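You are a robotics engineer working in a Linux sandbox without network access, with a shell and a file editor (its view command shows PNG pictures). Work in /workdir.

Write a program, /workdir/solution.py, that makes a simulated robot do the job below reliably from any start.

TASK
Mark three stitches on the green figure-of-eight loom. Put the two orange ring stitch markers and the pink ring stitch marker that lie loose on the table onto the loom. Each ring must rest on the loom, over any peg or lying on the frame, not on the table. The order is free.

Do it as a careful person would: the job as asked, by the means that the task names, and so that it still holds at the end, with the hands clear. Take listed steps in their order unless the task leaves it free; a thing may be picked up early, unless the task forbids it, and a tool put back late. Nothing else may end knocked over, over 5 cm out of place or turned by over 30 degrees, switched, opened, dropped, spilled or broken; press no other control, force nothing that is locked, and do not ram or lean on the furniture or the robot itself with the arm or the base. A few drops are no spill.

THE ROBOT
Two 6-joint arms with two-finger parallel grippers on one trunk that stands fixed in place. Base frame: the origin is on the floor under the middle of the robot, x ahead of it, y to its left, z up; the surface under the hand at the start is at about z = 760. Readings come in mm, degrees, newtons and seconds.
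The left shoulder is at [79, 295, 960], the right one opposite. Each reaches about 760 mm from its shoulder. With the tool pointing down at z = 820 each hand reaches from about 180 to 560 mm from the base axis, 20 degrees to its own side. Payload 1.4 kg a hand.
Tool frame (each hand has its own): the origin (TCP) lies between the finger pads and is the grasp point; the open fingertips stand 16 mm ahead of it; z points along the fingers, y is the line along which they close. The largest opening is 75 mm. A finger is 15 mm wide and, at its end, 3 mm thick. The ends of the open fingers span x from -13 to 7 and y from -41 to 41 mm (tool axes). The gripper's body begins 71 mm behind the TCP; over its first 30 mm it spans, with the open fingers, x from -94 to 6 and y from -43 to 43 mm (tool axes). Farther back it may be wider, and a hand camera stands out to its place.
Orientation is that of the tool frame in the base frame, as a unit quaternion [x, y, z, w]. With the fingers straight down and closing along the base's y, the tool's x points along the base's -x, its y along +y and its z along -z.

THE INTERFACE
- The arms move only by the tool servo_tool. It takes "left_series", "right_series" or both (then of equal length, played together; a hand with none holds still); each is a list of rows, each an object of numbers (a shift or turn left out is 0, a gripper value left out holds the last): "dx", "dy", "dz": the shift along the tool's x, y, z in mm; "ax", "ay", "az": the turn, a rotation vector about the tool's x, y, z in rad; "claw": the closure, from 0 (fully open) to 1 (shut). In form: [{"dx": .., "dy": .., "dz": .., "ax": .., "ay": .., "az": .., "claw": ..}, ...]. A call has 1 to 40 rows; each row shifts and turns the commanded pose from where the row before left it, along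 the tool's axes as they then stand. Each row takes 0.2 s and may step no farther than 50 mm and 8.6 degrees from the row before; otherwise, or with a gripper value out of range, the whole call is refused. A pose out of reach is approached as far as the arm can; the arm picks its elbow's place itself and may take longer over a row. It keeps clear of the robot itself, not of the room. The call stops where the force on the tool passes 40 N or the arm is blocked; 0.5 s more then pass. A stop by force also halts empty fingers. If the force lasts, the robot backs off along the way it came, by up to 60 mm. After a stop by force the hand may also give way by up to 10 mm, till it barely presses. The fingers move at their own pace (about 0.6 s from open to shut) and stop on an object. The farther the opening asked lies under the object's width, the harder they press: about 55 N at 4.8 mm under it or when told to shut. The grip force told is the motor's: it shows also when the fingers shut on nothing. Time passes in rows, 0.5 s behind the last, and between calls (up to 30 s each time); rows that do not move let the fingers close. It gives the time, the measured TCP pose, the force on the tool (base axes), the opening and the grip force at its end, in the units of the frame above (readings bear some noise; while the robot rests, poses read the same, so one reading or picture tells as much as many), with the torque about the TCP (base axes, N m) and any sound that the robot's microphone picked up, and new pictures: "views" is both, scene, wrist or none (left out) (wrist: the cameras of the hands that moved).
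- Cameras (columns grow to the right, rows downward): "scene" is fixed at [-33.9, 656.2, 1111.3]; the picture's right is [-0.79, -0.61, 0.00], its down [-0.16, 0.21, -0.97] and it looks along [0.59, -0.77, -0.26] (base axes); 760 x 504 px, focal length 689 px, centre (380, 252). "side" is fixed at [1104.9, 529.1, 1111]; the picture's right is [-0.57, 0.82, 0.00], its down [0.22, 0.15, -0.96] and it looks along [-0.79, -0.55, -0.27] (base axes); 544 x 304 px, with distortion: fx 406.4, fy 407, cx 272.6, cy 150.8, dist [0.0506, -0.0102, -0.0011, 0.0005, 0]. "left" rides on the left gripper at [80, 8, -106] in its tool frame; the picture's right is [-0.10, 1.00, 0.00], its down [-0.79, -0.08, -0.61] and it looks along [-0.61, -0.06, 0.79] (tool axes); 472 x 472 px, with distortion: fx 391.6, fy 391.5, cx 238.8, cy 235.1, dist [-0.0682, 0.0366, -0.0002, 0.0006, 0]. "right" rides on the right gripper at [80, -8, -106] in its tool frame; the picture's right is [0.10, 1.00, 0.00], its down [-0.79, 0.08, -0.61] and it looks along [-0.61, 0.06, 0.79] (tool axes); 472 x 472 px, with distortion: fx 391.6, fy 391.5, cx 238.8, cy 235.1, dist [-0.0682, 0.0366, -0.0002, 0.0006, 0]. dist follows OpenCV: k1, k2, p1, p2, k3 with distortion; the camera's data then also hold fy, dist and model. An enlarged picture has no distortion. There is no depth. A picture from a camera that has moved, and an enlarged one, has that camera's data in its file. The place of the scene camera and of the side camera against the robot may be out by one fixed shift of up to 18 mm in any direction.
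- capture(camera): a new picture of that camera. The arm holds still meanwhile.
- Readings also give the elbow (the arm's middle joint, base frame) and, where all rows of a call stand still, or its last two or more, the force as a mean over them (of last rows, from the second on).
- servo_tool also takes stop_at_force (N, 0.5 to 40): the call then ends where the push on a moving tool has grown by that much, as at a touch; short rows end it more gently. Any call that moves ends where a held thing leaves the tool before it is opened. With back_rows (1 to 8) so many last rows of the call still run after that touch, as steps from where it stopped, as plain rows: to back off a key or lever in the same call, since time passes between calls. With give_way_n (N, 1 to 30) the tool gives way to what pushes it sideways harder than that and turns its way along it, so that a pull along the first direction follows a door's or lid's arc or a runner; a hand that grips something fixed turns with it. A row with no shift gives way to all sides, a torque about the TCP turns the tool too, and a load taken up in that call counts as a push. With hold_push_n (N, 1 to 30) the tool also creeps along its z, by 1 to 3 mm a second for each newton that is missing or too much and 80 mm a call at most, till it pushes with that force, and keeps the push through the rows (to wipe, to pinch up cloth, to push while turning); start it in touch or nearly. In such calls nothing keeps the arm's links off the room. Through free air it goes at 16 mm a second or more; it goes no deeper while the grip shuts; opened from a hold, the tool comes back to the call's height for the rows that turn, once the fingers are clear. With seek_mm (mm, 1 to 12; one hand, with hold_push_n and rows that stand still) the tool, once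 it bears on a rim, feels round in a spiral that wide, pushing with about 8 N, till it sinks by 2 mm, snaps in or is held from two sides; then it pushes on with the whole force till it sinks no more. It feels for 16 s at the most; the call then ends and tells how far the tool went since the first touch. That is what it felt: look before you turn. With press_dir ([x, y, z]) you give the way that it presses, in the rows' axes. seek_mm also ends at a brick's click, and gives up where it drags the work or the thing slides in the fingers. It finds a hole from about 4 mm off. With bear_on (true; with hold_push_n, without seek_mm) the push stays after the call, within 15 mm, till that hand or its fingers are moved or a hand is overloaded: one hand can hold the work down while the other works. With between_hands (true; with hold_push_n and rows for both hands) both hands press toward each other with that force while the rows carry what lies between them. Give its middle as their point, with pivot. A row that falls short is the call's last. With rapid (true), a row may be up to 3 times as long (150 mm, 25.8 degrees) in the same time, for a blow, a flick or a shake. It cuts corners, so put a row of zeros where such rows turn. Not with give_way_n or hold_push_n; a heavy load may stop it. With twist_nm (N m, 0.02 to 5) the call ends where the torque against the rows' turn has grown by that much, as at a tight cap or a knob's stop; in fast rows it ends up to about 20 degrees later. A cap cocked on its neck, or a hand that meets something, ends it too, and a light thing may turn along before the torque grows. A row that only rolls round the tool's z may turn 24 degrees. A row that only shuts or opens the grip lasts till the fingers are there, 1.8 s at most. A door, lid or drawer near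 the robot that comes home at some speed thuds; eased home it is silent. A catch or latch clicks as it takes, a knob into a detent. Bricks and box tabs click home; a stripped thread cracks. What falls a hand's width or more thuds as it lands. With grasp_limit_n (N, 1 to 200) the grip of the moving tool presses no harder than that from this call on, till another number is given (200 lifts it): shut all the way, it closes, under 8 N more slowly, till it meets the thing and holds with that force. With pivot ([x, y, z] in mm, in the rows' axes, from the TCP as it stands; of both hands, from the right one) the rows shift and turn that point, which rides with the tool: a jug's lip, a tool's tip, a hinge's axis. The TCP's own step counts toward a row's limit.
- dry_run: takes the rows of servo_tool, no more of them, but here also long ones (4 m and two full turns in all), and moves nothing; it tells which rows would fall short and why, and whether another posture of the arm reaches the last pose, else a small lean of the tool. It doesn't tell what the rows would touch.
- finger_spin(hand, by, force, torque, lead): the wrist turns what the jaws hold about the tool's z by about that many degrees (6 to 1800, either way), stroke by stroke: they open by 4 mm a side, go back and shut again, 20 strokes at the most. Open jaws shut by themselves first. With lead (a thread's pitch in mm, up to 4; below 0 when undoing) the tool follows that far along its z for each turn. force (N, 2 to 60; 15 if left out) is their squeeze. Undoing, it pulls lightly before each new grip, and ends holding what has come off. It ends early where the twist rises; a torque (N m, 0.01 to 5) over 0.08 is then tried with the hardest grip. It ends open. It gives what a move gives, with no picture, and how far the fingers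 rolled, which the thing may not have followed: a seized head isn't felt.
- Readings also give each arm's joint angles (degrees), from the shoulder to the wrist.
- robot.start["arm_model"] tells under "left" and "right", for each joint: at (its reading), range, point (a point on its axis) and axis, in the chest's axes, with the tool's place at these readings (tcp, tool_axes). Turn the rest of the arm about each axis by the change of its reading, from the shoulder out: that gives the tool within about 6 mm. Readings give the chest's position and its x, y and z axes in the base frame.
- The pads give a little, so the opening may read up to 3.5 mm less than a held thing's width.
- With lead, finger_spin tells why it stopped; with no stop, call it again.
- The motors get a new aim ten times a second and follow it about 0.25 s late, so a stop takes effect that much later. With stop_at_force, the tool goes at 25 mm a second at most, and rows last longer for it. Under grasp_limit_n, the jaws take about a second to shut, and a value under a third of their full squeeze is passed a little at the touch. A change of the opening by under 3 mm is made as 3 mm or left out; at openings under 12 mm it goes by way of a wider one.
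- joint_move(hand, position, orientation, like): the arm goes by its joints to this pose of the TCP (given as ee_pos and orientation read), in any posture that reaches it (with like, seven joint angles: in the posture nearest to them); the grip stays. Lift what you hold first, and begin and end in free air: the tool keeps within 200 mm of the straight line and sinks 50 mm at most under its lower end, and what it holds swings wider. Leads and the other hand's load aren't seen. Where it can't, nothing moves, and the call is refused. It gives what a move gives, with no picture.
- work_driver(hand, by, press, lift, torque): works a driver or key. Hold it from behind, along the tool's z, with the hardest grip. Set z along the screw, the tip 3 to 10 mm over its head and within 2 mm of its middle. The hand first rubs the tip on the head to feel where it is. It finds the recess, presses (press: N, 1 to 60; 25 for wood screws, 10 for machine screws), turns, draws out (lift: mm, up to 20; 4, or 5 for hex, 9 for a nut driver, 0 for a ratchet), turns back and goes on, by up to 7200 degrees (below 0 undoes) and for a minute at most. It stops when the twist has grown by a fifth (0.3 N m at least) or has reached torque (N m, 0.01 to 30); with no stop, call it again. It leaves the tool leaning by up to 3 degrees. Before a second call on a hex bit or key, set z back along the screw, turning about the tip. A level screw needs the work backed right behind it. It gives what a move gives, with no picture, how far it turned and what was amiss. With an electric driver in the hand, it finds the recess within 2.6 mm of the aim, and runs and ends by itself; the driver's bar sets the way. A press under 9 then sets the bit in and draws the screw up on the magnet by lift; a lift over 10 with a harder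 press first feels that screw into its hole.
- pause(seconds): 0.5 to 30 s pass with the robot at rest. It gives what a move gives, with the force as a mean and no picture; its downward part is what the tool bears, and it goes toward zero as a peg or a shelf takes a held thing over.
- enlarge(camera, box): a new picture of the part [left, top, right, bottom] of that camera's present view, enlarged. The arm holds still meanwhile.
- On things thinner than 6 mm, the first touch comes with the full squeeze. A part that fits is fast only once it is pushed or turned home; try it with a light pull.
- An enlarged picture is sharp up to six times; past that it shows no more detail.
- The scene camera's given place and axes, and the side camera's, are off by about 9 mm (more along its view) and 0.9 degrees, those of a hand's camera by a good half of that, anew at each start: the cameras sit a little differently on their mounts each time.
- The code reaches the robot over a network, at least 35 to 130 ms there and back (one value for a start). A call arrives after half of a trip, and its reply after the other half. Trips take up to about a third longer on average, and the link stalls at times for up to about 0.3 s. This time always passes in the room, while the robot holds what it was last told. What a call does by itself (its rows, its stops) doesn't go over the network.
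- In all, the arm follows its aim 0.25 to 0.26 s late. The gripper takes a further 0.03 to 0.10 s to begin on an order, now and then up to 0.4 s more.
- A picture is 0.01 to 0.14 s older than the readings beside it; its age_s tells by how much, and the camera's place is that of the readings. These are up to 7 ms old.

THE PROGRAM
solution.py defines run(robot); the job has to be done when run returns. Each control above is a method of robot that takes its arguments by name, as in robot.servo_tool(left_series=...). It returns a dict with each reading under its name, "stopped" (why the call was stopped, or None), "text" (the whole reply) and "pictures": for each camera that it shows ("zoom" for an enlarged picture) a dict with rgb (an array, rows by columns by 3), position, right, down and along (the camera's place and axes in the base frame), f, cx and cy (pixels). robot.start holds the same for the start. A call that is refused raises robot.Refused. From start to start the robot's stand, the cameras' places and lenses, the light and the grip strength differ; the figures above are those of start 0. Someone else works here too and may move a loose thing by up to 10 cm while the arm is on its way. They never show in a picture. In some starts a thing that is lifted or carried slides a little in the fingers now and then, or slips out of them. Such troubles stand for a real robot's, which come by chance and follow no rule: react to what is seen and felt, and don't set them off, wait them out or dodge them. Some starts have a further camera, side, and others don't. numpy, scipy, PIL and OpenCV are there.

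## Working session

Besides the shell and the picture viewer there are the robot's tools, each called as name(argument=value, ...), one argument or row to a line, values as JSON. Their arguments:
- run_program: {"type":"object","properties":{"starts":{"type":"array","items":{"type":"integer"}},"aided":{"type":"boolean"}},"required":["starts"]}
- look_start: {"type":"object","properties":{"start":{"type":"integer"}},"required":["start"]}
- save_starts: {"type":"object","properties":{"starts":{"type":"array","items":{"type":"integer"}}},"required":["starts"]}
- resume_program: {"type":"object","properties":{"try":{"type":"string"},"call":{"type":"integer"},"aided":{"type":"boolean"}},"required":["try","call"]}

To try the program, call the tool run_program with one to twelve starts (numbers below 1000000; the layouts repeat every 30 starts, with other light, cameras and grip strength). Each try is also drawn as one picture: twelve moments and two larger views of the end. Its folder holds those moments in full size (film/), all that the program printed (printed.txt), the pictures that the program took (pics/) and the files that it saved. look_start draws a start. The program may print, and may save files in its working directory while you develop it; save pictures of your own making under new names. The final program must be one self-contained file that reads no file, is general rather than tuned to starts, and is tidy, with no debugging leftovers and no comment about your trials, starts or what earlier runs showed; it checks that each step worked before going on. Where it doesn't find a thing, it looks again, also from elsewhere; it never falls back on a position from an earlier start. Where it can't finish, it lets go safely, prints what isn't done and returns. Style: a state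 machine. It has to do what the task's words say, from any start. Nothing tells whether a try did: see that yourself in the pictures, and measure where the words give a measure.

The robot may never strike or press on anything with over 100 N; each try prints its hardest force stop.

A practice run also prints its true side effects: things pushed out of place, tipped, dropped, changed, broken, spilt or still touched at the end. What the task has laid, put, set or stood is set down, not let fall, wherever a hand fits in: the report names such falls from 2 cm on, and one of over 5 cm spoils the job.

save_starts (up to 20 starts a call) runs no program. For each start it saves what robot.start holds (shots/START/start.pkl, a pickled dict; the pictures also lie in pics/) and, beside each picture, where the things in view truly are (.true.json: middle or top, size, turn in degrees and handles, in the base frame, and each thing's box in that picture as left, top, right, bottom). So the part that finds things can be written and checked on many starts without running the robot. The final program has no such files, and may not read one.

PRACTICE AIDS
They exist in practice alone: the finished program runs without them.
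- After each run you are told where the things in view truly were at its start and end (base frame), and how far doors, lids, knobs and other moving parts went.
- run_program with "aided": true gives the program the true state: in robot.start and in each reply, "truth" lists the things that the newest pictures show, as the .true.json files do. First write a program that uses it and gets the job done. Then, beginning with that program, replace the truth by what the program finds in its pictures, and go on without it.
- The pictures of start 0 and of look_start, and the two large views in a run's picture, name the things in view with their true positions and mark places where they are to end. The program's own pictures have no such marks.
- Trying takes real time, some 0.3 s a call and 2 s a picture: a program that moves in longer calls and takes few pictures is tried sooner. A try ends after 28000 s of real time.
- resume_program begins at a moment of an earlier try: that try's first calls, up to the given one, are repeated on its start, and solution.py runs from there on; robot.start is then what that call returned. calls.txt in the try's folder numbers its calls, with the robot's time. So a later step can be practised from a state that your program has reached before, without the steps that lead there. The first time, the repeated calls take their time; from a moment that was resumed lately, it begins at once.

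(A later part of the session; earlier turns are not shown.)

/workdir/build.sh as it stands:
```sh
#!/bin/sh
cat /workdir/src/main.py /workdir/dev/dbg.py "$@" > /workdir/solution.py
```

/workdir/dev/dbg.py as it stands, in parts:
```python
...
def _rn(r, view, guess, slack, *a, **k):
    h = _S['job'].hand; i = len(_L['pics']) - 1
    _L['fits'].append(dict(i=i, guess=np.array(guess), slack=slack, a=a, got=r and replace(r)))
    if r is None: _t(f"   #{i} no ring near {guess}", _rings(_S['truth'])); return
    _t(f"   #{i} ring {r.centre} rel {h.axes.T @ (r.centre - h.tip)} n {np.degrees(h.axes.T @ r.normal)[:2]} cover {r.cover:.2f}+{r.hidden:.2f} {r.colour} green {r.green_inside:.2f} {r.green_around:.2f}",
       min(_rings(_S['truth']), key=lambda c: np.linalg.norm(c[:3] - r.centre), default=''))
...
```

run_program(
  starts=[15,16,17,13],
  aided=true,
)

```text
start 15: the program crashed; ended at 400 s after 383 calls; force stops 0; side effects: none; picture: runs/016_start15/film.png
truly, at the start (base frame, mm): ring stitch marker middle [421.0, 117.0, 761.0], turned -135.0 degrees; serpentine knitting loom middle [491.0, 7.0, 777.0], turned -155.0 degrees; ring stitch marker middle [357.0, 53.0, 761.0], turned -135.0 degrees; ring stitch marker middle [389.0, 85.0, 761.0], turned -135.0 degrees; coil stitch marker middle [392.0, 20.0, 772.0], turned -155.0 degrees; oval stitch marker middle [369.0, -274.0, 761.0], turned -138.0 degrees; coil stitch marker middle [369.0, -275.0, 761.0], turned -135.0 degrees
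truly, at the end (base frame, mm): 
0 on the loom, 3 loose
DROP out 13.1 along 0.3
the ring has left the fingers
0 on the loom, 3 loose
DROP out 14.3 along -1.6
the ring has left the fingers
0 on the loom, 3 loose
DROP out 13.5 along -4.8
the ring has left the fingers
0 on the loom, 3 loose
DROP out 4.5 along -2.4
the ring has left the fingers
0 on the loom, 2 loose
changing to the right hand
0 on the loom, 2 loose
the fingers are not down beside the ring
0 on the loom, 2 loose
orange ring set down over a peg
1 on the loom, 1 loose
changing to the left hand
1 on the loom, 1 loose
changing to the right hand
1 on the loom, 1 loose
the ring is not to be seen where it was
2 on the loom, 1 loose
the ring is not to be seen where it was
2 on the loom, 1 loose
the peg is not where it was
3 on the loom, 0 loose
done: all three ring markers rest on the loom
Traceback (most recent call last):
  File "solution.py", line 1102, in run
    _pk.dump(_L, open('log.pkl', 'wb'))
    ~~~~~~~~^^^^^^^^^^^^^^^^^^^^^^^^^^^
_pickle.PicklingError: Can't pickle <class '<run_path>.Ring'>: import of module '<run_path>' failed

start 16: the program crashed; ended at 287 s after 260 calls; force stops 0; side effects: none; picture: runs/016_start16/film.png
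truly, at the start (base frame, mm): ring stitch marker middle [421.0, 46.0, 761.0], turned -135.0 degrees; serpentine knitting loom middle [491.0, -64.0, 777.0], turned -155.0 degrees; ring stitch marker middle [357.0, -18.0, 761.0], turned -135.0 degrees; ring stitch marker middle [389.0, 14.0, 761.0], turned -135.0 degrees; coil stitch marker middle [392.0, -51.0, 772.0], turned -155.0 degrees; oval stitch marker middle [368.0, -345.0, 761.0], turned -138.0 degrees; coil stitch marker middle [369.0, -345.0, 761.0], turned -135.0 degrees; knitted swatch middle [305.0, -535.0, 765.0], its own corners [[298.0, -395.0, 765.0], [168.0, -528.0, 765.0], [309.0, -666.0, 765.0], [439.0, -533.0, 765.0]], 100% lying open
truly, at the end (base frame, mm): ring stitch marker middle [360.0, -69.0, 772.0], turned 33.0 degrees; serpentine knitting loom middle [491.0, -64.0, 777.0], turned -155.0 degrees; ring stitch marker middle [375.0, -60.0, 772.0], turned 141.0 degrees; ring stitch marker middle [346.0, -80.0, 772.0], turned 136.0 degrees; ring stitch marker middle [325.0, -375.0, 761.0], turned -135.0 degrees; coil stitch marker middle [369.0, -345.0, 761.0], turned -135.0 degrees; oval stitch marker middle [368.0, -345.0, 761.0], turned -138.0 degrees; knitted swatch middle [305.0, -535.0, 765.0], its own corners [[298.0, -395.0, 765.0], [168.0, -528.0, 765.0], [309.0, -666.0, 765.0], [439.0, -533.0, 765.0]], 100% lying open; spot key middle [521.0, -561.0, 773.0], slid to -0.0 (shut 0.0, open 1.0); lamp key middle [541.0, -552.0, 773.0], slid to -0.0 (shut 0.0, open 1.0); lamp remote middle [545.0, -549.0, 766.0], turned -155.0 degrees; yarn scale middle [152.0, -697.0, 769.0], turned -135.0 degrees; coil stitch marker middle [392.0, -51.0, 772.0], turned -155.0 degrees
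truly, parts that move: spot key slides from 0 (shut) to 1 (open) mm: -0 at the start, -0 to -0 on the way, -0 at the end; lamp key slides from 0 (shut) to 1 (open) mm: -0 at the start, -0 to -0 on the way, -0 at the end
0 on the loom, 3 loose
DROP out 13.1 along 1.8
the ring has left the fingers
0 on the loom, 3 loose
DROP out 6.2 along -6.8
the ring has left the fingers
0 on the loom, 3 loose
DROP out 15.7 along -0.2
the ring has left the fingers
0 on the loom, 3 loose
DROP out 8.4 along -0.2
the ring has left the fingers
0 on the loom, 3 loose
orange ring set down over a peg
1 on the loom, 2 loose
changing to the right hand
1 on the loom, 2 loose
pink ring set down over a peg
2 on the loom, 1 loose
orange ring set down over a peg
3 on the loom, 0 loose
done: all three ring markers rest on the loom
Traceback (most recent call last):
  File "solution.py", line 1102, in run
    _pk.dump(_L, open('log.pkl', 'wb'))
    ~~~~~~~~^^^^^^^^^^^^^^^^^^^^^^^^^^^
_pickle.PicklingError: Can't pickle <class '<run_path>.Ring'>: import of module '<run_path>' failed

start 17: the program crashed; ended at 323 s after 273 calls; force stops 0; side effects: none; picture: runs/016_start17/film.png
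truly, at the start (base frame, mm): ring stitch marker middle [456.0, 81.0, 761.0], turned -135.0 degrees; serpentine knitting loom middle [527.0, -29.0, 777.0], turned -155.0 degrees; ring stitch marker middle [392.0, 18.0, 761.0], turned -135.0 degrees; ring stitch marker middle [424.0, 49.0, 761.0], turned -135.0 degrees; coil stitch marker middle [427.0, -16.0, 772.0], turned -155.0 degrees; oval stitch marker middle [404.0, -309.0, 761.0], turned -138.0 degrees; coil stitch marker middle [404.0, -310.0, 761.0], turned -135.0 degrees; knitted swatch middle [340.0, -499.0, 765.0], its own corners [[334.0, -359.0, 765.0], [203.0, -493.0, 765.0], [344.0, -631.0, 765.0], [475.0, -497.0, 765.0]], 100% lying open
truly, at the end (base frame, mm): ring stitch marker middle [356.0, -69.0, 772.0], turned 66.0 degrees; serpentine knitting loom middle [527.0, -29.0, 777.0], turned -155.0 degrees; ring stitch marker middle [369.0, -55.0, 772.0], turned -105.0 degrees; ring stitch marker middle [382.0, -45.0, 772.0], turned -63.0 degrees; ring stitch marker middle [361.0, -339.0, 761.0], turned -135.0 degrees; knitted swatch middle [340.0, -499.0, 765.0], its own corners [[334.0, -359.0, 765.0], [203.0, -493.0, 765.0], [344.0, -631.0, 765.0], [475.0, -497.0, 765.0]], 100% lying open; coil stitch marker middle [404.0, -310.0, 761.0], turned -135.0 degrees; oval stitch marker middle [404.0, -309.0, 761.0], turned -138.0 degrees; yarn scale middle [187.0, -661.0, 769.0], turned -135.0 degrees; spot key middle [556.0, -526.0, 773.0], slid to -0.0 (shut 0.0, open 1.0); lamp key middle [576.0, -516.0, 773.0], slid to -0.0 (shut 0.0, open 1.0); lamp remote middle [580.0, -513.0, 766.0], turned -155.0 degrees; coil stitch marker middle [428.0, -16.0, 772.0], turned -155.0 degrees
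truly, parts that move: spot key slides from 0 (shut) to 1 (open) mm: -0 at the start, -0 to -0 on the way, -0 at the end; lamp key slides from 0 (shut) to 1 (open) mm: -0 at the start, -0 to -0 on the way, -0 at the end
0 on the loom, 3 loose
DROP out 15.1 along -4.7
the ring has left the fingers
0 on the loom, 3 loose
DROP out 10.2 along 1.4
the ring has left the fingers
0 on the loom, 3 loose
DROP out 12.3 along -3.8
the ring has left the fingers
0 on the loom, 3 loose
changing to the right hand
0 on the loom, 3 loose
missed the ring: the fingers are 0.0 mm apart
0 on the loom, 3 loose
DROP out 6.9 along -0.7
the ring has left the fingers
0 on the loom, 3 loose
orange ring set down over a peg
1 on the loom, 2 loose
orange ring set down over a peg
2 on the loom, 1 loose
pink ring set down over a peg
3 on the loom, 0 loose
done: all three ring markers rest on the loom
Traceback (most recent call last):
  File "solution.py", line 1102, in run
    _pk.dump(_L, open('log.pkl', 'wb'))
    ~~~~~~~~^^^^^^^^^^^^^^^^^^^^^^^^^^^
_pickle.PicklingError: Can't pickle <class '<run_path>.Ring'>: import of module '<run_path>' failed

start 13: the program crashed; ended at 428 s after 399 calls; force stops 0; side effects: ring stitch marker was let fall 3 cm into its place; ring stitch marker was let fall 3 cm into its place; picture: runs/016_start13/film.png
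truly, at the start (base frame, mm): ring stitch marker middle [421.0, 46.0, 761.0], turned -135.0 degrees; serpentine knitting loom middle [491.0, -64.0, 777.0], turned -155.0 degrees; ring stitch marker middle [357.0, -18.0, 761.0], turned -135.0 degrees; ring stitch marker middle [389.0, 14.0, 761.0], turned -135.0 degrees; coil stitch marker middle [392.0, -51.0, 772.0], turned -155.0 degrees; ring stitch marker middle [325.0, -375.0, 761.0], turned -135.0 degrees; knitted swatch middle [305.0, -535.0, 765.0], its own corners [[298.0, -395.0, 765.0], [168.0, -528.0, 765.0], [309.0, -666.0, 765.0], [439.0, -533.0, 765.0]], 100% lying open
truly, at the end (base frame, mm): ring stitch marker middle [320.0, -84.0, 765.0], turned 178.0 degrees; serpentine knitting loom middle [491.0, -64.0, 777.0], turned -155.0 degrees; ring stitch marker middle [398.0, -37.0, 767.0], turned 14.0 degrees; ring stitch marker middle [329.0, -67.0, 761.0], turned -168.0 degrees; ring stitch marker middle [325.0, -375.0, 761.0], turned -135.0 degrees; coil stitch marker middle [369.0, -345.0, 761.0], turned -135.0 degrees; oval stitch marker middle [368.0, -345.0, 761.0], turned -138.0 degrees; knitted swatch middle [305.0, -535.0, 765.0], its own corners [[298.0, -395.0, 765.0], [168.0, -528.0, 765.0], [309.0, -666.0, 765.0], [439.0, -533.0, 765.0]], 100% lying open; spot key middle [521.0, -561.0, 773.0], slid to -0.0 (shut 0.0, open 1.0); lamp key middle [541.0, -552.0, 773.0], slid to -0.0 (shut 0.0, open 1.0); lamp remote middle [545.0, -549.0, 766.0], turned -155.0 degrees; yarn scale middle [152.0, -697.0, 769.0], turned -135.0 degrees; coil stitch marker middle [392.0, -51.0, 772.0], turned -155.0 degrees
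truly, parts that move: spot key slides from 0 (shut) to 1 (open) mm: -0 at the start, -0 to -0 on the way, -0 at the end; lamp key slides from 0 (shut) to 1 (open) mm: -0 at the start, -0 to -0 on the way, -0 at the end
0 on the loom, 3 loose
DROP out 8.2 along -7.4
the ring has left the fingers
0 on the loom, 3 loose
DROP out 6.3 along -3.2
the ring has left the fingers
0 on the loom, 2 loose
DROP out 12.4 along 2.9
the ring has left the fingers
0 on the loom, 2 loose
DROP out 4.7 along -2.6
the ring has left the fingers
0 on the loom, 2 loose
changing to the right hand
0 on the loom, 2 loose
the ring is not to be seen where it was
0 on the loom, 2 loose
the fingers are not down beside the ring
0 on the loom, 2 loose
the ring is not to be seen where it was
0 on the loom, 2 loose
the ring is not to be seen where it was
0 on the loom, 3 loose
the ring is not to be seen where it was
0 on the loom, 3 loose
the peg is not where it was
0 on the loom, 3 loose
the ring is not to be seen where it was
0 on the loom, 3 loose
the ring is not to be seen where it was
0 on the loom, 2 loose
the ring is not to be seen where it was
0 on the loom, 2 loose
the ring is not to be seen where it was
0 on the loom, 3 loose
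not done: 2 orange and 1 pink ring marker(s) not on the loom
Traceback (most recent call last):
  File "solution.py", line 1102, in run
    _pk.dump(_L, open('log.pkl', 'wb'))
    ~~~~~~~~^^^^^^^^^^^^^^^^^^^^^^^^^^^
_pickle.PicklingError: Can't pickle <class '<run_path>.Ring'>: import of module '<run_path>' failed
```

```bash
cd /workdir && sed -i 's/got=r and replace(r))/got=r and dict(vars(r)))/' dev/dbg.py; ls runs/016_start15/pics | head -5; ls runs/016_start15/pics | wc -l; sed -n '/DROP out 4.5/,$p' runs/016_start15/trace.txt | grep -E "ring \[|no ring|>>|plan:|grip 0|peg " | sed -E 's/rel \[[^]]*\] //; s/array|np\.[A-Za-z_0-9]*//g; s/ \[\(\[.*//; s/  +/ /g' | cut -c1-150 | head -120
```

```text
000_left.json
000_left.png
000_right.json
000_right.png
000_scene.json
460
>> DROP out 4.5 along -2.4
 grip 0 -> 0.0 40.9
>> the ring has left the fingers
 #53 ring [338.63 3.4 761.68] n [ 0.07 -0.31] cover 0.90+0.00 orange green 0.00 0.18 [340.0, 6.0, 761.0, 0]
 #54 ring [379.63 22.6 766.43] n [-0.84 45.16] cover 0.93+0.00 pink green 0.00 0.32 [380.0, 27.0, 766.0, 128]
 #55 no ring near [373.37 12.4 765.16] [[375.0, 12.0, 790.0, 66], [380.0, 27.0, 766.0, 128], [340.0, 6.0, 761.0, 0]]
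 #57 no ring near [386.37 -4.6 760.54] [[375.0, 12.0, 790.0, 66], [380.0, 27.0, 766.0, 128], [340.0, 6.0, 761.0, 0]]
 #58 ring [376.39 13.94 777.3 ] n [ 32.66 -45.89] cover 0.26+0.62 orange green 1.00 0.73 [375.0, 12.0, 790.0, 66]
>> 0 on the loom, 2 loose
 plan: [379.63 22.6 766.43] (([374.42, 7.7 , 791.73]), 26, 0, ) None
>> changing to the right hand
 #66 ring [339.41 17.8 764.13] n [ 1.3 -2.33] cover 0.99+0.00 orange green 0.00 0.10 [340.0, 6.0, 761.0, 0]
 #67 ring [377.83 41.16 770.84] n [ 8.49 -41.72] cover 0.93+0.00 pink green 0.32 0.41 [380.0, 27.0, 766.0, 128]
 #68 no ring near [396.13 23. 760.88] [[375.0, 12.0, 790.0, 66], [380.0, 27.0, 766.0, 128], [340.0, 6.0, 761.0, 0]]
 #69 no ring near [387.13 30. 760.88] [[375.0, 12.0, 790.0, 66], [380.0, 27.0, 766.0, 128], [340.0, 6.0, 761.0, 0]]
 #70 no ring near [338.63 3.4 761.68] [[375.0, 12.0, 790.0, 66], [380.0, 27.0, 766.0, 128], [340.0, 6.0, 761.0, 0]]
 #71 no ring near [379.63 22.6 766.43] [[375.0, 12.0, 790.0, 66], [380.0, 27.0, 766.0, 128], [340.0, 6.0, 761.0, 0]]
 #73 no ring near [338.63 3.4 761.68] [[375.0, 12.0, 790.0, 66], [380.0, 27.0, 766.0, 128], [340.0, 6.0, 761.0, 0]]
 #74 no ring near [379.63 22.6 766.43] [[375.0, 12.0, 790.0, 66], [380.0, 27.0, 766.0, 128], [340.0, 6.0, 761.0, 0]]
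 #76 no ring near [388.63 38.6 760.88] [[375.0, 12.0, 790.0, 66], [380.0, 27.0, 766.0, 128], [340.0, 6.0, 761.0, 0]]
 #77 no ring near [338.63 3.4 761.68] [[375.0, 12.0, 790.0, 66], [380.0, 27.0, 766.0, 128], [340.0, 6.0, 761.0, 0]]
 #78 no ring near [379.63 22.6 766.43] [[375.0, 12.0, 790.0, 66], [380.0, 27.0, 766.0, 128], [340.0, 6.0, 761.0, 0]]
>> 0 on the loom, 2 loose
 plan: [339.41 17.8 764.13] None None []
 plan: [339.41 17.8 764.13] (([322.19, -20.07, 792. ]), 48, 0, ) (128, 24, 3)
 #86 ring [338.5 25.19 765.14] n [1.11 1.45] cover 0.49+0.49 orange green 0.12 0.50 [340.0, 6.0, 761.0, 0]
 #87 ring [337.47 24.72 763.71] n [0.67 1.08] cover 0.46+0.52 orange green 0.12 0.57 [340.0, 6.0, 761.0, 0]
 #88 ring [336.1 25.31 762.61] n [ 1. -0.22] cover 0.44+0.51 orange green 0.19 0.60 [340.0, 6.0, 761.0, 0]
 #89 ring [335.78 26.05 761.9 ] n [ 1.53 -1. ] cover 0.46+0.50 orange green 0.20 0.60 [340.0, 6.0, 761.0, 0]
 #90 ring [334.9 26.66 760.54] n [ 1.59 -1.49] cover 0.44+0.50 orange green 0.18 0.60 [340.0, 6.0, 761.0, 0]
>> the fingers are not down beside the ring
 #92 ring [341.01 22.57 762.07] n [0.78 0.76] cover 0.51+0.46 orange green 0.00 0.52 [340.0, 6.0, 761.0, 0]
 #93 no ring near [373.88 52.24 760.88] [[375.0, 12.0, 790.0, 66], [380.0, 27.0, 766.0, 128], [340.0, 6.0, 761.0, 0]]
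 #94 no ring near [377.83 41.16 770.84] [[375.0, 12.0, 790.0, 66], [380.0, 27.0, 766.0, 128], [340.0, 6.0, 761.0, 0]]
 #95 no ring near [338.63 3.4 761.68] [[375.0, 12.0, 790.0, 66], [380.0, 27.0, 766.0, 128], [340.0, 6.0, 761.0, 0]]
 #96 no ring near [379.63 22.6 766.43] [[375.0, 12.0, 790.0, 66], [380.0, 27.0, 766.0, 128], [340.0, 6.0, 761.0, 0]]
 #98 no ring near [387.83 36.16 760.88] [[375.0, 12.0, 790.0, 66], [380.0, 27.0, 766.0, 128], [340.0, 6.0, 761.0, 0]]
 #99 ring [386.24 44.08 757.6 ] n [-36.4 42.48] cover 0.80+0.00 pink green 0.00 0.17 [380.0, 27.0, 766.0, 128]
 #100 no ring near [338.63 3.4 761.68] [[375.0, 12.0, 790.0, 66], [380.0, 27.0, 766.0, 128], [340.0, 6.0, 761.0, 0]]
 #101 no ring near [379.63 22.6 766.43] [[375.0, 12.0, 790.0, 66], [380.0, 27.0, 766.0, 128], [340.0, 6.0, 761.0, 0]]
 #103 no ring near [338.63 3.4 761.68] [[375.0, 12.0, 790.0, 66], [380.0, 27.0, 766.0, 128], [340.0, 6.0, 761.0, 0]]
 #104 no ring near [379.63 22.6 766.43] [[375.0, 12.0, 790.0, 66], [380.0, 27.0, 766.0, 128], [340.0, 6.0, 761.0, 0]]
 #106 no ring near [338.63 3.4 761.68] [[375.0, 12.0, 790.0, 66], [380.0, 27.0, 766.0, 128], [340.0, 6.0, 761.0, 0]]
 #107 no ring near [379.63 22.6 766.43] [[375.0, 12.0, 790.0, 66], [380.0, 27.0, 766.0, 128], [340.0, 6.0, 761.0, 0]]
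>> 0 on the loom, 2 loose
 plan: [341.01 22.57 762.07] (([322.19, -20.07, 792. ]), 48, 0, ) (138, 24, 3)
 #108 ring [338.45 25.38 765.55] n [0.51 1.73] cover 0.69+0.28 orange green 0.00 0.53 [340.0, 6.0, 761.0, 0]
 #109 ring [337.24 24.22 765.22] n [1.53 2.48] cover 0.66+0.32 orange green 0.17 0.54 [340.0, 6.0, 761.0, 0]
 #110 ring [337.06 24.11 764.79] n [1.6 2.32] cover 0.63+0.34 orange green 0.23 0.52 [340.0, 6.0, 761.0, 0]
 #111 ring [336.81 24.39 764.43] n [1.41 1.97] cover 0.64+0.34 orange green 0.23 0.52 [340.0, 6.0, 761.0, 0]
 #112 ring [336.53 24.72 764.26] n [1.83 2.28] cover 0.63+0.34 orange green 0.23 0.51 [340.0, 6.0, 761.0, 0]
 grip 0 -> 12.7 6.0
 #113 ring [340.94 27.98 803.77] n [ 2.05 -7.08] cover 0.89+0.00 orange green 0.00 0.00 [343.0, 12.0, 798.0, 9]
 peg [322.35 -19.77 792. ] shift [0.16 0.3 0. ] off ring [-3.14 -5.16 12.77] [316.0, -29.0, 802.0, 7]
 peg [321.34 -20.93 792. ] shift [-1.01 -1.16 0. ] off ring [-0.4 0.08 7.89] [321.0, -31.0, 798.0, 7]
 peg [321. -20.11 792. ] shift [-0.34 0.82 0. ] off ring [0.03 0.17 6.17] [322.0, -30.0, 796.0, 7]
 peg [320.26 -19.87 792. ] shift [-0.74 0.24 0. ] off ring [-0.95 0.08 -0.12] [321.0, -31.0, 790.0, 7]
 peg [319.54 -19.69 792. ] shift [-0.72 0.17 0. ] off ring [-0.44 0.19 -6.31] [321.0, -31.0, 784.0, 7]
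 peg [319.91 -20.11 792. ] shift [ 0.38 -0.42 0. ] off ring [ 0.24 -0.22 -13.84] [321.0, -31.0, 776.0, 7]
>> orange ring set down over a peg
 #121 ring [324.75 -20.55 774.52] n [2.18 5.55] cover 0.81+0.13 orange green 0.91 0.69 [322.0, -30.0, 772.0, 6]
 #122 no ring near [386.24 44.08 757.6 ] [[375.0, 12.0, 790.0, 66], [380.0, 27.0, 766.0, 128], [322.0, -30.0, 772.0, 6]]
 #123 no ring near [338.63 3.4 761.68] [[375.0, 12.0, 790.0, 66], [380.0, 27.0, 766.0, 128], [322.0, -30.0, 772.0, 6]]
 #124 no ring near [379.63 22.6 766.43] [[375.0, 12.0, 790.0, 66], [380.0, 27.0, 766.0, 128], [322.0, -30.0, 772.0, 6]]
 #126 no ring near [386.24 35.08 760.88] [[375.0, 12.0, 790.0, 66], [380.0, 27.0, 766.0, 128], [322.0, -30.0, 772.0, 6]]
 #127 no ring near [386.24 44.08 757.6 ] [[375.0, 12.0, 790.0, 66], [380.0, 27.0, 766.0, 128], [322.0, -30.0, 772.0, 6]]
 #128 no ring near [338.63 3.4 761.68] [[375.0, 12.0, 790.0, 66], [380.0, 27.0, 766.0, 128], [322.0, -30.0, 772.0, 6]]
 #129 no ring near [379.63 22.6 766.43] [[375.0, 12.0, 790.0, 66], [380.0, 27.0, 766.0, 128], [322.0, -30.0, 772.0, 6]]
 #131 ring [380.47 47.45 767.89] n [-10.94 43.32] cover 0.92+0.00 pink green 0.00 0.10 [380.0, 27.0, 766.0, 128]
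 #132 no ring near [338.63 3.4 761.68] [[375.0, 12.0, 790.0, 66], [380.0, 27.0, 766.0, 128], [322.0, -30.0, 772.0, 6]]
 #133 no ring near [379.63 22.6 766.43] [[375.0, 12.0, 790.0, 66], [380.0, 27.0, 766.0, 128], [322.0, -30.0, 772.0, 6]]
 #135 no ring near [387.63 38.6 760.88] [[375.0, 12.0, 790.0, 66], [380.0, 27.0, 766.0, 128], [322.0, -30.0, 772.0, 6]]
 #136 no ring near [338.63 3.4 761.68] [[375.0, 12.0, 790.0, 66], [380.0, 27.0, 766.0, 128], [322.0, -30.0, 772.0, 6]]
 #137 no ring near [379.63 22.6 766.43] [[375.0, 12.0, 790.0, 66], [380.0, 27.0, 766.0, 128], [322.0, -30.0, 772.0, 6]]
>> 1 on the loom, 1 loose
 plan: [380.47 47.45 767.89] (([371.73, -9.82, 792. ]), 38, 0, ) None
>> changing to the left hand
 #139 ring [317.68 -32.47 773.59] n [3.11 7.39] cover 0.86+0.14 orange green 0.94 0.80 [322.0, -30.0, 772.0, 6]
 #140 ring [379.72 22.08 765.09] n [ 29.7 -43.49] cover 0.99+0.00 pink green 0.00 0.33 [380.0, 27.0, 766.0, 128]
 #141 no ring near [392.87 11.22 760.54] [[375.0, 12.0, 790.0, 66], [380.0, 27.0, 766.0, 128], [322.0, -30.0, 772.0, 6]]
 #142 no ring near [380.47 47.45 767.89] [[375.0, 12.0, 790.0, 66], [380.0, 27.0, 766.0, 128], [322.0, -30.0, 772.0, 6]]
 #143 no ring near [324.75 -20.55 774.52] [[375.0, 12.0, 790.0, 66], [380.0, 27.0, 766.0, 128], [322.0, -30.0, 772.0, 6]]
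 #144 no ring near [338.63 3.4 761.68] [[375.0, 12.0, 790.0, 66], [380.0, 27.0, 766.0, 128], [322.0, -30.0, 772.0, 6]]
 #146 no ring near [385.47 -7.55 760.54] [[375.0, 12.0, 790.0, 66], [380.0, 27.0, 766.0, 128], [322.0, -30.0, 772.0, 6]]
 #147 no ring near [380.47 47.45 767.89] [[375.0, 12.0, 790.0, 66], [380.0, 27.0, 766.0, 128], [322.0, -30.0, 772.0, 6]]
 #148 no ring near [324.75 -20.55 774.52] [[375.0, 12.0, 790.0, 66], [380.0, 27.0, 766.0, 128], [322.0, -30.0, 772.0, 6]]
 #149 no ring near [338.63 3.4 761.68] [[375.0, 12.0, 790.0, 66], [380.0, 27.0, 766.0, 128], [322.0, -30.0, 772.0, 6]]
 #151 no ring near [391.75 -4.55 760.54] [[375.0, 12.0, 790.0, 66], [380.0, 27.0, 766.0, 128], [322.0, -30.0, 772.0, 6]]
 #152 no ring near [380.47 47.45 767.89] [[375.0, 12.0, 790.0, 66], [380.0, 27.0, 766.0, 128], [322.0, -30.0, 772.0, 6]]
 #153 no ring near [324.75 -20.55 774.52] [[375.0, 12.0, 790.0, 66], [380.0, 27.0, 766.0, 128], [322.0, -30.0, 772.0, 6]]
 #154 no ring near [338.63 3.4 761.68] [[375.0, 12.0, 790.0, 66], [380.0, 27.0, 766.0, 128], [322.0, -30.0, 772.0, 6]]
 #156 no ring near [393.63 -4.6 760.54] [[375.0, 12.0, 790.0, 66], [380.0, 27.0, 766.0, 128], [322.0, -30.0, 772.0, 6]]
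 #157 no ring near [380.47 47.45 767.89] [[375.0, 12.0, 790.0, 66], [380.0, 27.0, 766.0, 128], [322.0, -30.0, 772.0, 6]]
 #158 no ring near [324.75 -20.55 774.52] [[375.0, 12.0, 790.0, 66], [380.0, 27.0, 766.0, 128], [322.0, -30.0, 772.0, 6]]
 #159 no ring near [338.63 3.4 761.68] [[375.0, 12.0, 790.0, 66], [380.0, 27.0, 766.0, 128], [322.0, -30.0, 772.0, 6]]
>> 1 on the loom, 1 loose
 plan: [379.72 22.08 765.09] None None []
 plan: [379.72 22.08 765.09] (([416.72, -4.83, 791.66]), -157, 0, ) None
 plan: [379.72 22.08 765.09] (([381.44, -20.71, 791.66]), -147, 0, ) None
>> changing to the right hand
 #172 ring [321.97 -19.05 774.45] n [8.12 0.99] cover 0.87+0.12 orange green 0.87 0.82 [322.0, -30.0, 772.0, 6]
 #173 ring [377.74 42.2 770.15] n [-34.74 -28.7 ] cover 0.94+0.00 pink green 0.27 0.39 [380.0, 27.0, 766.0, 128]
 #174 no ring near [396.25 26.98 760.88] [[375.0, 12.0, 790.0, 66], [380.0, 27.0, 766.0, 128], [322.0, -30.0, 772.0, 6]]
 #175 no ring near [386.25 31.98 760.88] [[375.0, 12.0, 790.0, 66], [380.0, 27.0, 766.0, 128], [322.0, -30.0, 772.0, 6]]
 #176 no ring near [379.72 22.08 765.09] [[375.0, 12.0, 790.0, 66], [380.0, 27.0, 766.0, 128], [322.0, -30.0, 772.0, 6]]
 #177 no ring near [317.68 -32.47 773.59] [[375.0, 12.0, 790.0, 66], [380.0, 27.0, 766.0, 128], [322.0, -30.0, 772.0, 6]]
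 #178 no ring near [338.63 3.4 761.68] [[375.0, 12.0, 790.0, 66], [380.0, 27.0, 766.0, 128], [322.0, -30.0, 772.0, 6]]
 #180 no ring near [379.72 22.08 765.09] [[375.0, 12.0, 790.0, 66], [380.0, 27.0, 766.0, 128], [322.0, -30.0, 772.0, 6]]
 #181 no ring near [338.63 3.4 761.68] [[375.0, 12.0, 790.0, 66], [380.0, 27.0, 766.0, 128], [322.0, -30.0, 772.0, 6]]
 #183 ring [321.3 -15.96 776.16] n [3.39 5.41] cover 0.77+0.19 orange green 0.86 0.71 [322.0, -30.0, 772.0, 6]
 #184 no ring near [379.72 22.08 765.09] [[375.0, 12.0, 790.0, 66], [380.0, 27.0, 766.0, 128], [322.0, -30.0, 772.0, 6]]
 #185 no ring near [317.68 -32.47 773.59] [[375.0, 12.0, 790.0, 66], [380.0, 27.0, 766.0, 128], [322.0, -30.0, 772.0, 6]]
 #186 no ring near [338.63 3.4 761.68] [[375.0, 12.0, 790.0, 66], [380.0, 27.0, 766.0, 128], [322.0, -30.0, 772.0, 6]]
 #188 no ring near [379.72 22.08 765.09] [[375.0, 12.0, 790.0, 66], [380.0, 27.0, 766.0, 128], [322.0, -30.0, 772.0, 6]]
 #189 no ring near [317.68 -32.47 773.59] [[375.0, 12.0, 790.0, 66], [380.0, 27.0, 766.0, 128], [322.0, -30.0, 772.0, 6]]
 #190 no ring near [338.63 3.4 761.68] [[375.0, 12.0, 790.0, 66], [380.0, 27.0, 766.0, 128], [322.0, -30.0, 772.0, 6]]
>> 1 on the loom, 1 loose
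 plan: [377.74 42.2 770.15] None None []
 plan: [377.74 42.2 770.15] (([388.04, -3.81, 792. ]), 31, 0, ) (-9, 24, 0)
 #197 ring [380.14 35.88 769.15] n [ 13.43 -33.2 ] cover 1.00+0.00 pink green 0.36 0.44 [380.0, 27.0, 766.0, 128]
```

```bash
cd /workdir && ./build.sh && python -c "import solution"
```

```text
(no output)
```

run_program(
  starts=[15,16,17,18,19,20,21,22],
)

```text
start 15: the program ran to its end; ended at 127 s after 122 calls; force stops 0; side effects: none; picture: runs/017_start15/film.png
truly, at the start (base frame, mm): ring stitch marker middle [421.0, 117.0, 761.0], turned -135.0 degrees; serpentine knitting loom middle [491.0, 7.0, 777.0], turned -155.0 degrees; ring stitch marker middle [357.0, 53.0, 761.0], turned -135.0 degrees; ring stitch marker middle [389.0, 85.0, 761.0], turned -135.0 degrees; coil stitch marker middle [392.0, 20.0, 772.0], turned -155.0 degrees; oval stitch marker middle [369.0, -274.0, 761.0], turned -138.0 degrees; coil stitch marker middle [369.0, -275.0, 761.0], turned -135.0 degrees
truly, at the end (base frame, mm): ring stitch marker middle [363.0, 2.0, 772.0], turned -129.0 degrees; serpentine knitting loom middle [491.0, 7.0, 777.0], turned -155.0 degrees; ring stitch marker middle [377.0, 11.0, 772.0], turned -128.0 degrees; ring stitch marker middle [347.0, -9.0, 772.0], turned -133.0 degrees; knitted swatch middle [305.0, -464.0, 765.0], its own corners [[298.0, -324.0, 765.0], [168.0, -457.0, 765.0], [309.0, -596.0, 765.0], [439.0, -462.0, 765.0]], 100% lying open; ring stitch marker middle [325.0, -304.0, 761.0], turned -135.0 degrees; coil stitch marker middle [369.0, -275.0, 761.0], turned -135.0 degrees; oval stitch marker middle [369.0, -274.0, 761.0], turned -138.0 degrees; spot key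 middle [521.0, -490.0, 773.0], slid to -0.0 (shut 0.0, open 1.0); yarn scale middle [152.0, -626.0, 769.0], turned -135.0 degrees; lamp key middle [541.0, -481.0, 773.0], slid to -0.0 (shut 0.0, open 1.0); lamp remote middle [545.0, -478.0, 766.0], turned -154.0 degrees; yarn cake middle [315.0, -753.0, 788.0], turned 100.0 degrees; coil stitch marker middle [392.0, 20.0, 772.0], turned -155.0 degrees
truly, parts that move: spot key slides from 0 (shut) to 1 (open) mm: -0 at the start, -0 to -0 on the way, -0 at the end; lamp key slides from 0 (shut) to 1 (open) mm: -0 at the start, -0 to -0 on the way, -0 at the end
0 on the loom, 3 loose
pink ring set down over a peg
1 on the loom, 2 loose
orange ring set down over a peg
2 on the loom, 1 loose
orange ring set down over a peg
3 on the loom, 0 loose
done: all three ring markers rest on the loom
calls 122 pics 61 t 127.0

start 16: the program ran to its end; ended at 136 s after 131 calls; force stops 0; side effects: none; picture: runs/017_start16/film.png
truly, at the start (base frame, mm): ring stitch marker middle [421.0, 46.0, 761.0], turned -135.0 degrees; serpentine knitting loom middle [491.0, -64.0, 777.0], turned -155.0 degrees; ring stitch marker middle [357.0, -18.0, 761.0], turned -135.0 degrees; ring stitch marker middle [389.0, 14.0, 761.0], turned -135.0 degrees; coil stitch marker middle [392.0, -51.0, 772.0], turned -155.0 degrees; oval stitch marker middle [368.0, -345.0, 761.0], turned -138.0 degrees; coil stitch marker middle [369.0, -345.0, 761.0], turned -135.0 degrees; knitted swatch middle [305.0, -535.0, 765.0], its own corners [[298.0, -395.0, 765.0], [168.0, -528.0, 765.0], [309.0, -666.0, 765.0], [439.0, -533.0, 765.0]], 100% lying open
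truly, at the end (base frame, mm): ring stitch marker middle [347.0, -79.0, 772.0], turned -133.0 degrees; serpentine knitting loom middle [491.0, -64.0, 777.0], turned -155.0 degrees; ring stitch marker middle [361.0, -69.0, 772.0], turned -132.0 degrees; ring stitch marker middle [376.0, -59.0, 772.0], turned -129.0 degrees; ring stitch marker middle [325.0, -375.0, 761.0], turned -135.0 degrees; coil stitch marker middle [369.0, -345.0, 761.0], turned -135.0 degrees; oval stitch marker middle [368.0, -345.0, 761.0], turned -138.0 degrees; knitted swatch middle [305.0, -535.0, 765.0], its own corners [[298.0, -395.0, 765.0], [168.0, -528.0, 765.0], [309.0, -666.0, 765.0], [439.0, -533.0, 765.0]], 100% lying open; spot key middle [521.0, -561.0, 773.0], slid to -0.0 (shut 0.0, open 1.0); lamp key middle [541.0, -552.0, 773.0], slid to -0.0 (shut 0.0, open 1.0); lamp remote middle [545.0, -549.0, 766.0], turned -155.0 degrees; yarn scale middle [152.0, -697.0, 769.0], turned -135.0 degrees; coil stitch marker middle [392.0, -51.0, 772.0], turned -155.0 degrees
truly, parts that move: spot key slides from 0 (shut) to 1 (open) mm: -0 at the start, -0 to -0 on the way, -0 at the end; lamp key slides from 0 (shut) to 1 (open) mm: -0 at the start, -0 to -0 on the way, -0 at the end
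0 on the loom, 3 loose
pink ring set down over a peg
1 on the loom, 2 loose
orange ring set down over a peg
2 on the loom, 1 loose
orange ring set down over a peg
3 on the loom, 0 loose
done: all three ring markers rest on the loom
calls 131 pics 66 t 135.7

start 17: the program ran to its end; ended at 149 s after 136 calls; force stops 0; side effects: none; picture: runs/017_start17/film.png
truly, at the start (base frame, mm): ring stitch marker middle [456.0, 81.0, 761.0], turned -135.0 degrees; serpentine knitting loom middle [527.0, -29.0, 777.0], turned -155.0 degrees; ring stitch marker middle [392.0, 18.0, 761.0], turned -135.0 degrees; ring stitch marker middle [424.0, 49.0, 761.0], turned -135.0 degrees; coil stitch marker middle [427.0, -16.0, 772.0], turned -155.0 degrees; oval stitch marker middle [404.0, -309.0, 761.0], turned -138.0 degrees; coil stitch marker middle [404.0, -310.0, 761.0], turned -135.0 degrees; knitted swatch middle [340.0, -499.0, 765.0], its own corners [[334.0, -359.0, 765.0], [203.0, -493.0, 765.0], [344.0, -631.0, 765.0], [475.0, -497.0, 765.0]], 100% lying open
truly, at the end (base frame, mm): ring stitch marker middle [412.0, -23.0, 772.0], turned -132.0 degrees; serpentine knitting loom middle [527.0, -29.0, 777.0], turned -155.0 degrees; ring stitch marker middle [396.0, -33.0, 772.0], turned -131.0 degrees; ring stitch marker middle [382.0, -43.0, 772.0], turned -134.0 degrees; ring stitch marker middle [361.0, -339.0, 761.0], turned -135.0 degrees; knitted swatch middle [340.0, -499.0, 765.0], its own corners [[334.0, -359.0, 765.0], [203.0, -493.0, 765.0], [344.0, -631.0, 765.0], [475.0, -497.0, 765.0]], 100% lying open; coil stitch marker middle [404.0, -310.0, 761.0], turned -135.0 degrees; oval stitch marker middle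 [404.0, -309.0, 761.0], turned -138.0 degrees; yarn scale middle [187.0, -661.0, 769.0], turned -135.0 degrees; spot key middle [556.0, -526.0, 773.0], slid to -0.0 (shut 0.0, open 1.0); lamp key middle [576.0, -516.0, 773.0], slid to -0.0 (shut 0.0, open 1.0); lamp remote middle [580.0, -513.0, 766.0], turned -155.0 degrees; coil stitch marker middle [427.0, -16.0, 772.0], turned -155.0 degrees
truly, parts that move: spot key slides from 0 (shut) to 1 (open) mm: -0 at the start, -0 to -0 on the way, -0 at the end; lamp key slides from 0 (shut) to 1 (open) mm: -0 at the start, -0 to -0 on the way, -0 at the end
0 on the loom, 3 loose
pink ring set down over a peg
1 on the loom, 2 loose
orange ring set down over a peg
2 on the loom, 1 loose
orange ring set down over a peg
3 on the loom, 0 loose
done: all three ring markers rest on the loom
calls 136 pics 68 t 148.9

start 18: the program ran to its end; ended at 135 s after 133 calls; force stops 0; side effects: none; picture: runs/017_start18/film.png
truly, at the start (base frame, mm): ring stitch marker middle [421.0, 117.0, 761.0], turned -135.0 degrees; serpentine knitting loom middle [491.0, 7.0, 777.0], turned -155.0 degrees; ring stitch marker middle [357.0, 53.0, 761.0], turned -135.0 degrees; ring stitch marker middle [389.0, 85.0, 761.0], turned -135.0 degrees; coil stitch marker middle [392.0, 20.0, 772.0], turned -155.0 degrees; oval stitch marker middle [368.0, -274.0, 761.0], turned -138.0 degrees; coil stitch marker middle [369.0, -275.0, 761.0], turned -135.0 degrees; knitted swatch middle [305.0, -464.0, 765.0], its own corners [[298.0, -324.0, 765.0], [168.0, -457.0, 765.0], [309.0, -596.0, 765.0], [439.0, -462.0, 765.0]], 100% lying open
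truly, at the end (base frame, mm): ring stitch marker middle [362.0, 2.0, 772.0], turned -121.0 degrees; serpentine knitting loom middle [491.0, 7.0, 777.0], turned -155.0 degrees; ring stitch marker middle [377.0, 11.0, 772.0], turned -134.0 degrees; ring stitch marker middle [347.0, -8.0, 772.0], turned -119.0 degrees; knitted swatch middle [305.0, -464.0, 765.0], its own corners [[298.0, -324.0, 765.0], [168.0, -457.0, 765.0], [309.0, -596.0, 765.0], [439.0, -462.0, 765.0]], 100% lying open; ring stitch marker middle [325.0, -304.0, 761.0], turned -135.0 degrees; coil stitch marker middle [369.0, -275.0, 761.0], turned -135.0 degrees; oval stitch marker middle [368.0, -274.0, 761.0], turned -138.0 degrees; yarn scale middle [152.0, -626.0, 769.0], turned -135.0 degrees; spot key middle [521.0, -491.0, 773.0], slid to -0.0 (shut 0.0, open 1.0); lamp key middle [541.0, -481.0, 773.0], slid to -0.0 (shut 0.0, open 1.0); lamp remote middle [545.0, -478.0, 766.0], turned -155.0 degrees; yarn cake middle [315.0, -753.0, 788.0], turned 100.0 degrees; coil stitch marker middle [392.0, 20.0, 772.0], turned -155.0 degrees
truly, parts that move: spot key slides from 0 (shut) to 1 (open) mm: -0 at the start, -0 to -0 on the way, -0 at the end; lamp key slides from 0 (shut) to 1 (open) mm: -0 at the start, -0 to -0 on the way, -0 at the end
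0 on the loom, 3 loose
pink ring set down over a peg
1 on the loom, 2 loose
orange ring set down over a peg
2 on the loom, 1 loose
orange ring set down over a peg
3 on the loom, 0 loose
done: all three ring markers rest on the loom
calls 133 pics 67 t 135.0

start 19: the program ran to its end; ended at 146 s after 140 calls; force stops 0; side effects: none; picture: runs/017_start19/film.png
truly, at the start (base frame, mm): ring stitch marker middle [421.0, 46.0, 761.0], turned -135.0 degrees; serpentine knitting loom middle [491.0, -64.0, 777.0], turned -155.0 degrees; ring stitch marker middle [357.0, -18.0, 761.0], turned -135.0 degrees; ring stitch marker middle [389.0, 14.0, 761.0], turned -135.0 degrees; coil stitch marker middle [392.0, -51.0, 772.0], turned -155.0 degrees; oval stitch marker middle [368.0, -345.0, 761.0], turned -138.0 degrees
truly, at the end (base frame, mm): ring stitch marker middle [361.0, -69.0, 772.0], turned -132.0 degrees; serpentine knitting loom middle [491.0, -64.0, 777.0], turned -155.0 degrees; ring stitch marker middle [375.0, -59.0, 772.0], turned -129.0 degrees; ring stitch marker middle [347.0, -79.0, 772.0], turned -132.0 degrees; ring stitch marker middle [325.0, -375.0, 761.0], turned -135.0 degrees; coil stitch marker middle [369.0, -345.0, 761.0], turned -135.0 degrees; oval stitch marker middle [368.0, -345.0, 761.0], turned -138.0 degrees; knitted swatch middle [305.0, -535.0, 765.0], its own corners [[298.0, -395.0, 765.0], [168.0, -528.0, 765.0], [309.0, -666.0, 765.0], [439.0, -533.0, 765.0]], 100% lying open; spot key middle [521.0, -561.0, 773.0], slid to -0.0 (shut 0.0, open 1.0); lamp key middle [541.0, -552.0, 773.0], slid to -0.0 (shut 0.0, open 1.0); lamp remote middle [545.0, -549.0, 766.0], turned -155.0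 degrees; yarn scale middle [152.0, -697.0, 769.0], turned -135.0 degrees; coil stitch marker middle [392.0, -51.0, 772.0], turned -155.0 degrees
truly, parts that move: spot key slides from 0 (shut) to 1 (open) mm: -0 at the start, -0 to -0 on the way, -0 at the end; lamp key slides from 0 (shut) to 1 (open) mm: -0 at the start, -0 to -0 on the way, -0 at the end
0 on the loom, 3 loose
pink ring set down over a peg
1 on the loom, 2 loose
orange ring set down over a peg
2 on the loom, 1 loose
orange ring set down over a peg
3 on the loom, 0 loose
done: all three ring markers rest on the loom
calls 140 pics 70 t 145.5

start 20: the program ran to its end; ended at 150 s after 140 calls; force stops 0; side effects: none; picture: runs/017_start20/film.png
truly, at the start (base frame, mm): ring stitch marker middle [456.0, 81.0, 761.0], turned -135.0 degrees; serpentine knitting loom middle [527.0, -28.0, 777.0], turned -155.0 degrees; ring stitch marker middle [392.0, 18.0, 761.0], turned -135.0 degrees; ring stitch marker middle [424.0, 50.0, 761.0], turned -135.0 degrees; oval stitch marker middle [404.0, -309.0, 761.0], turned -138.0 degrees; coil stitch marker middle [404.0, -310.0, 761.0], turned -135.0 degrees; ring stitch marker middle [361.0, -339.0, 761.0], turned -135.0 degrees; knitted swatch middle [340.0, -499.0, 765.0], its own corners [[334.0, -359.0, 765.0], [204.0, -493.0, 765.0], [344.0, -631.0, 765.0], [475.0, -497.0, 765.0]], 100% lying open
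truly, at the end (base frame, mm): ring stitch marker middle [347.0, -78.0, 772.0], turned -136.0 degrees; serpentine knitting loom middle [527.0, -28.0, 777.0], turned -155.0 degrees; ring stitch marker middle [397.0, -33.0, 772.0], turned -134.0 degrees; ring stitch marker middle [368.0, -53.0, 772.0], turned -134.0 degrees; ring stitch marker middle [361.0, -339.0, 761.0], turned -135.0 degrees; knitted swatch middle [340.0, -499.0, 765.0], its own corners [[334.0, -359.0, 765.0], [204.0, -493.0, 765.0], [344.0, -631.0, 765.0], [475.0, -497.0, 765.0]], 100% lying open; coil stitch marker middle [404.0, -310.0, 761.0], turned -135.0 degrees; oval stitch marker middle [404.0, -309.0, 761.0], turned -138.0 degrees; yarn scale middle [188.0, -661.0, 769.0], turned -135.0 degrees; spot key middle [556.0, -526.0, 773.0], slid to -0.0 (shut 0.0, open 1.0); lamp key middle [576.0, -516.0, 773.0], slid to -0.0 (shut 0.0, open 1.0); lamp remote middle [580.0, -513.0, 766.0], turned -154.0 degrees; coil stitch marker middle [427.0, -16.0, 772.0], turned -155.0 degrees
truly, parts that move: spot key slides from 0 (shut) to 1 (open) mm: -0 at the start, -0 to -0 on the way, -0 at the end; lamp key slides from 0 (shut) to 1 (open) mm: -0 at the start, -0 to -0 on the way, -0 at the end
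0 on the loom, 3 loose
pink ring set down over a peg
1 on the loom, 2 loose
orange ring set down over a peg
2 on the loom, 1 loose
orange ring set down over a peg
3 on the loom, 0 loose
done: all three ring markers rest on the loom
calls 140 pics 73 t 150.4

start 21: the program ran to its end; ended at 146 s after 129 calls; force stops 0; side effects: none; picture: runs/017_start21/film.png
truly, at the start (base frame, mm): ring stitch marker middle [421.0, 117.0, 761.0], turned -135.0 degrees; serpentine knitting loom middle [491.0, 7.0, 777.0], turned -155.0 degrees; ring stitch marker middle [357.0, 53.0, 761.0], turned -135.0 degrees; ring stitch marker middle [389.0, 85.0, 761.0], turned -135.0 degrees; coil stitch marker middle [392.0, 20.0, 772.0], turned -155.0 degrees; oval stitch marker middle [369.0, -274.0, 761.0], turned -138.0 degrees; coil stitch marker middle [369.0, -275.0, 761.0], turned -135.0 degrees
truly, at the end (base frame, mm): ring stitch marker middle [361.0, 2.0, 772.0], turned -127.0 degrees; serpentine knitting loom middle [491.0, 7.0, 777.0], turned -155.0 degrees; ring stitch marker middle [376.0, 11.0, 772.0], turned -132.0 degrees; ring stitch marker middle [346.0, -9.0, 772.0], turned -133.0 degrees; knitted swatch middle [305.0, -464.0, 765.0], its own corners [[298.0, -324.0, 765.0], [168.0, -457.0, 765.0], [309.0, -596.0, 765.0], [439.0, -462.0, 765.0]], 100% lying open; ring stitch marker middle [325.0, -304.0, 761.0], turned -135.0 degrees; coil stitch marker middle [369.0, -275.0, 761.0], turned -135.0 degrees; oval stitch marker middle [369.0, -274.0, 761.0], turned -138.0 degrees; yarn scale middle [152.0, -626.0, 769.0], turned -135.0 degrees; spot key middle [521.0, -490.0, 773.0], slid to -0.0 (shut 0.0, open 1.0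); lamp key middle [541.0, -481.0, 773.0], slid to -0.0 (shut 0.0, open 1.0); lamp remote middle [545.0, -478.0, 766.0], turned -154.0 degrees; yarn cake middle [315.0, -753.0, 788.0], turned 100.0 degrees; coil stitch marker middle [392.0, 20.0, 772.0], turned -155.0 degrees
truly, parts that move: spot key slides from 0 (shut) to 1 (open) mm: -0 at the start, -0 to -0 on the way, -0 at the end; lamp key slides from 0 (shut) to 1 (open) mm: -0 at the start, -0 to -0 on the way, -0 at the end; yarn scale tare button slides from 0 (shut) to 2 (open) mm: -0 at the start, -0 to -0 on the way, -0 at the end
0 on the loom, 3 loose
pink ring set down over a peg
1 on the loom, 2 loose
orange ring set down over a peg
2 on the loom, 1 loose
orange ring set down over a peg
3 on the loom, 0 loose
done: all three ring markers rest on the loom
calls 129 pics 65 t 146.1

start 22: the program ran to its end; ended at 161 s after 151 calls; force stops 0; side effects: none; picture: runs/017_start22/film.png
truly, at the start (base frame, mm): ring stitch marker middle [421.0, 46.0, 761.0], turned -135.0 degrees; serpentine knitting loom middle [491.0, -64.0, 777.0], turned -155.0 degrees; ring stitch marker middle [357.0, -18.0, 761.0], turned -135.0 degrees; ring stitch marker middle [389.0, 14.0, 761.0], turned -135.0 degrees; coil stitch marker middle [392.0, -51.0, 772.0], turned -155.0 degrees; oval stitch marker middle [369.0, -345.0, 761.0], turned -138.0 degrees; coil stitch marker middle [369.0, -345.0, 761.0], turned -135.0 degrees
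truly, at the end (base frame, mm): ring stitch marker middle [362.0, -68.0, 772.0], turned -132.0 degrees; serpentine knitting loom middle [491.0, -64.0, 777.0], turned -155.0 degrees; ring stitch marker middle [377.0, -59.0, 772.0], turned -125.0 degrees; ring stitch marker middle [347.0, -78.0, 772.0], turned -120.0 degrees; ring stitch marker middle [325.0, -375.0, 761.0], turned -135.0 degrees; coil stitch marker middle [369.0, -345.0, 761.0], turned -135.0 degrees; oval stitch marker middle [369.0, -345.0, 761.0], turned -138.0 degrees; knitted swatch middle [305.0, -535.0, 765.0], its own corners [[298.0, -394.0, 765.0], [168.0, -528.0, 765.0], [309.0, -666.0, 765.0], [439.0, -533.0, 765.0]], 100% lying open; spot key middle [521.0, -561.0, 773.0], slid to -0.0 (shut 0.0, open 1.0); lamp key middle [541.0, -552.0, 773.0], slid to -0.0 (shut 0.0, open 1.0); lamp remote middle [545.0, -549.0, 766.0], turned -154.0 degrees; yarn scale middle [152.0, -696.0, 769.0], turned -135.0 degrees; coil stitch marker middle [392.0, -51.0, 772.0], turned -155.0 degrees
truly, parts that move: spot key slides from 0 (shut) to 1 (open) mm: -0 at the start, -0 to -0 on the way, -0 at the end; lamp key slides from 0 (shut) to 1 (open) mm: -0 at the start, -0 to -0 on the way, -0 at the end
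0 on the loom, 3 loose
the ring has left the fingers
0 on the loom, 3 loose
pink ring set down over a peg
1 on the loom, 2 loose
orange ring set down over a peg
2 on the loom, 1 loose
orange ring set down over a peg
3 on the loom, 0 loose
done: all three ring markers rest on the loom
calls 151 pics 75 t 161.3
```

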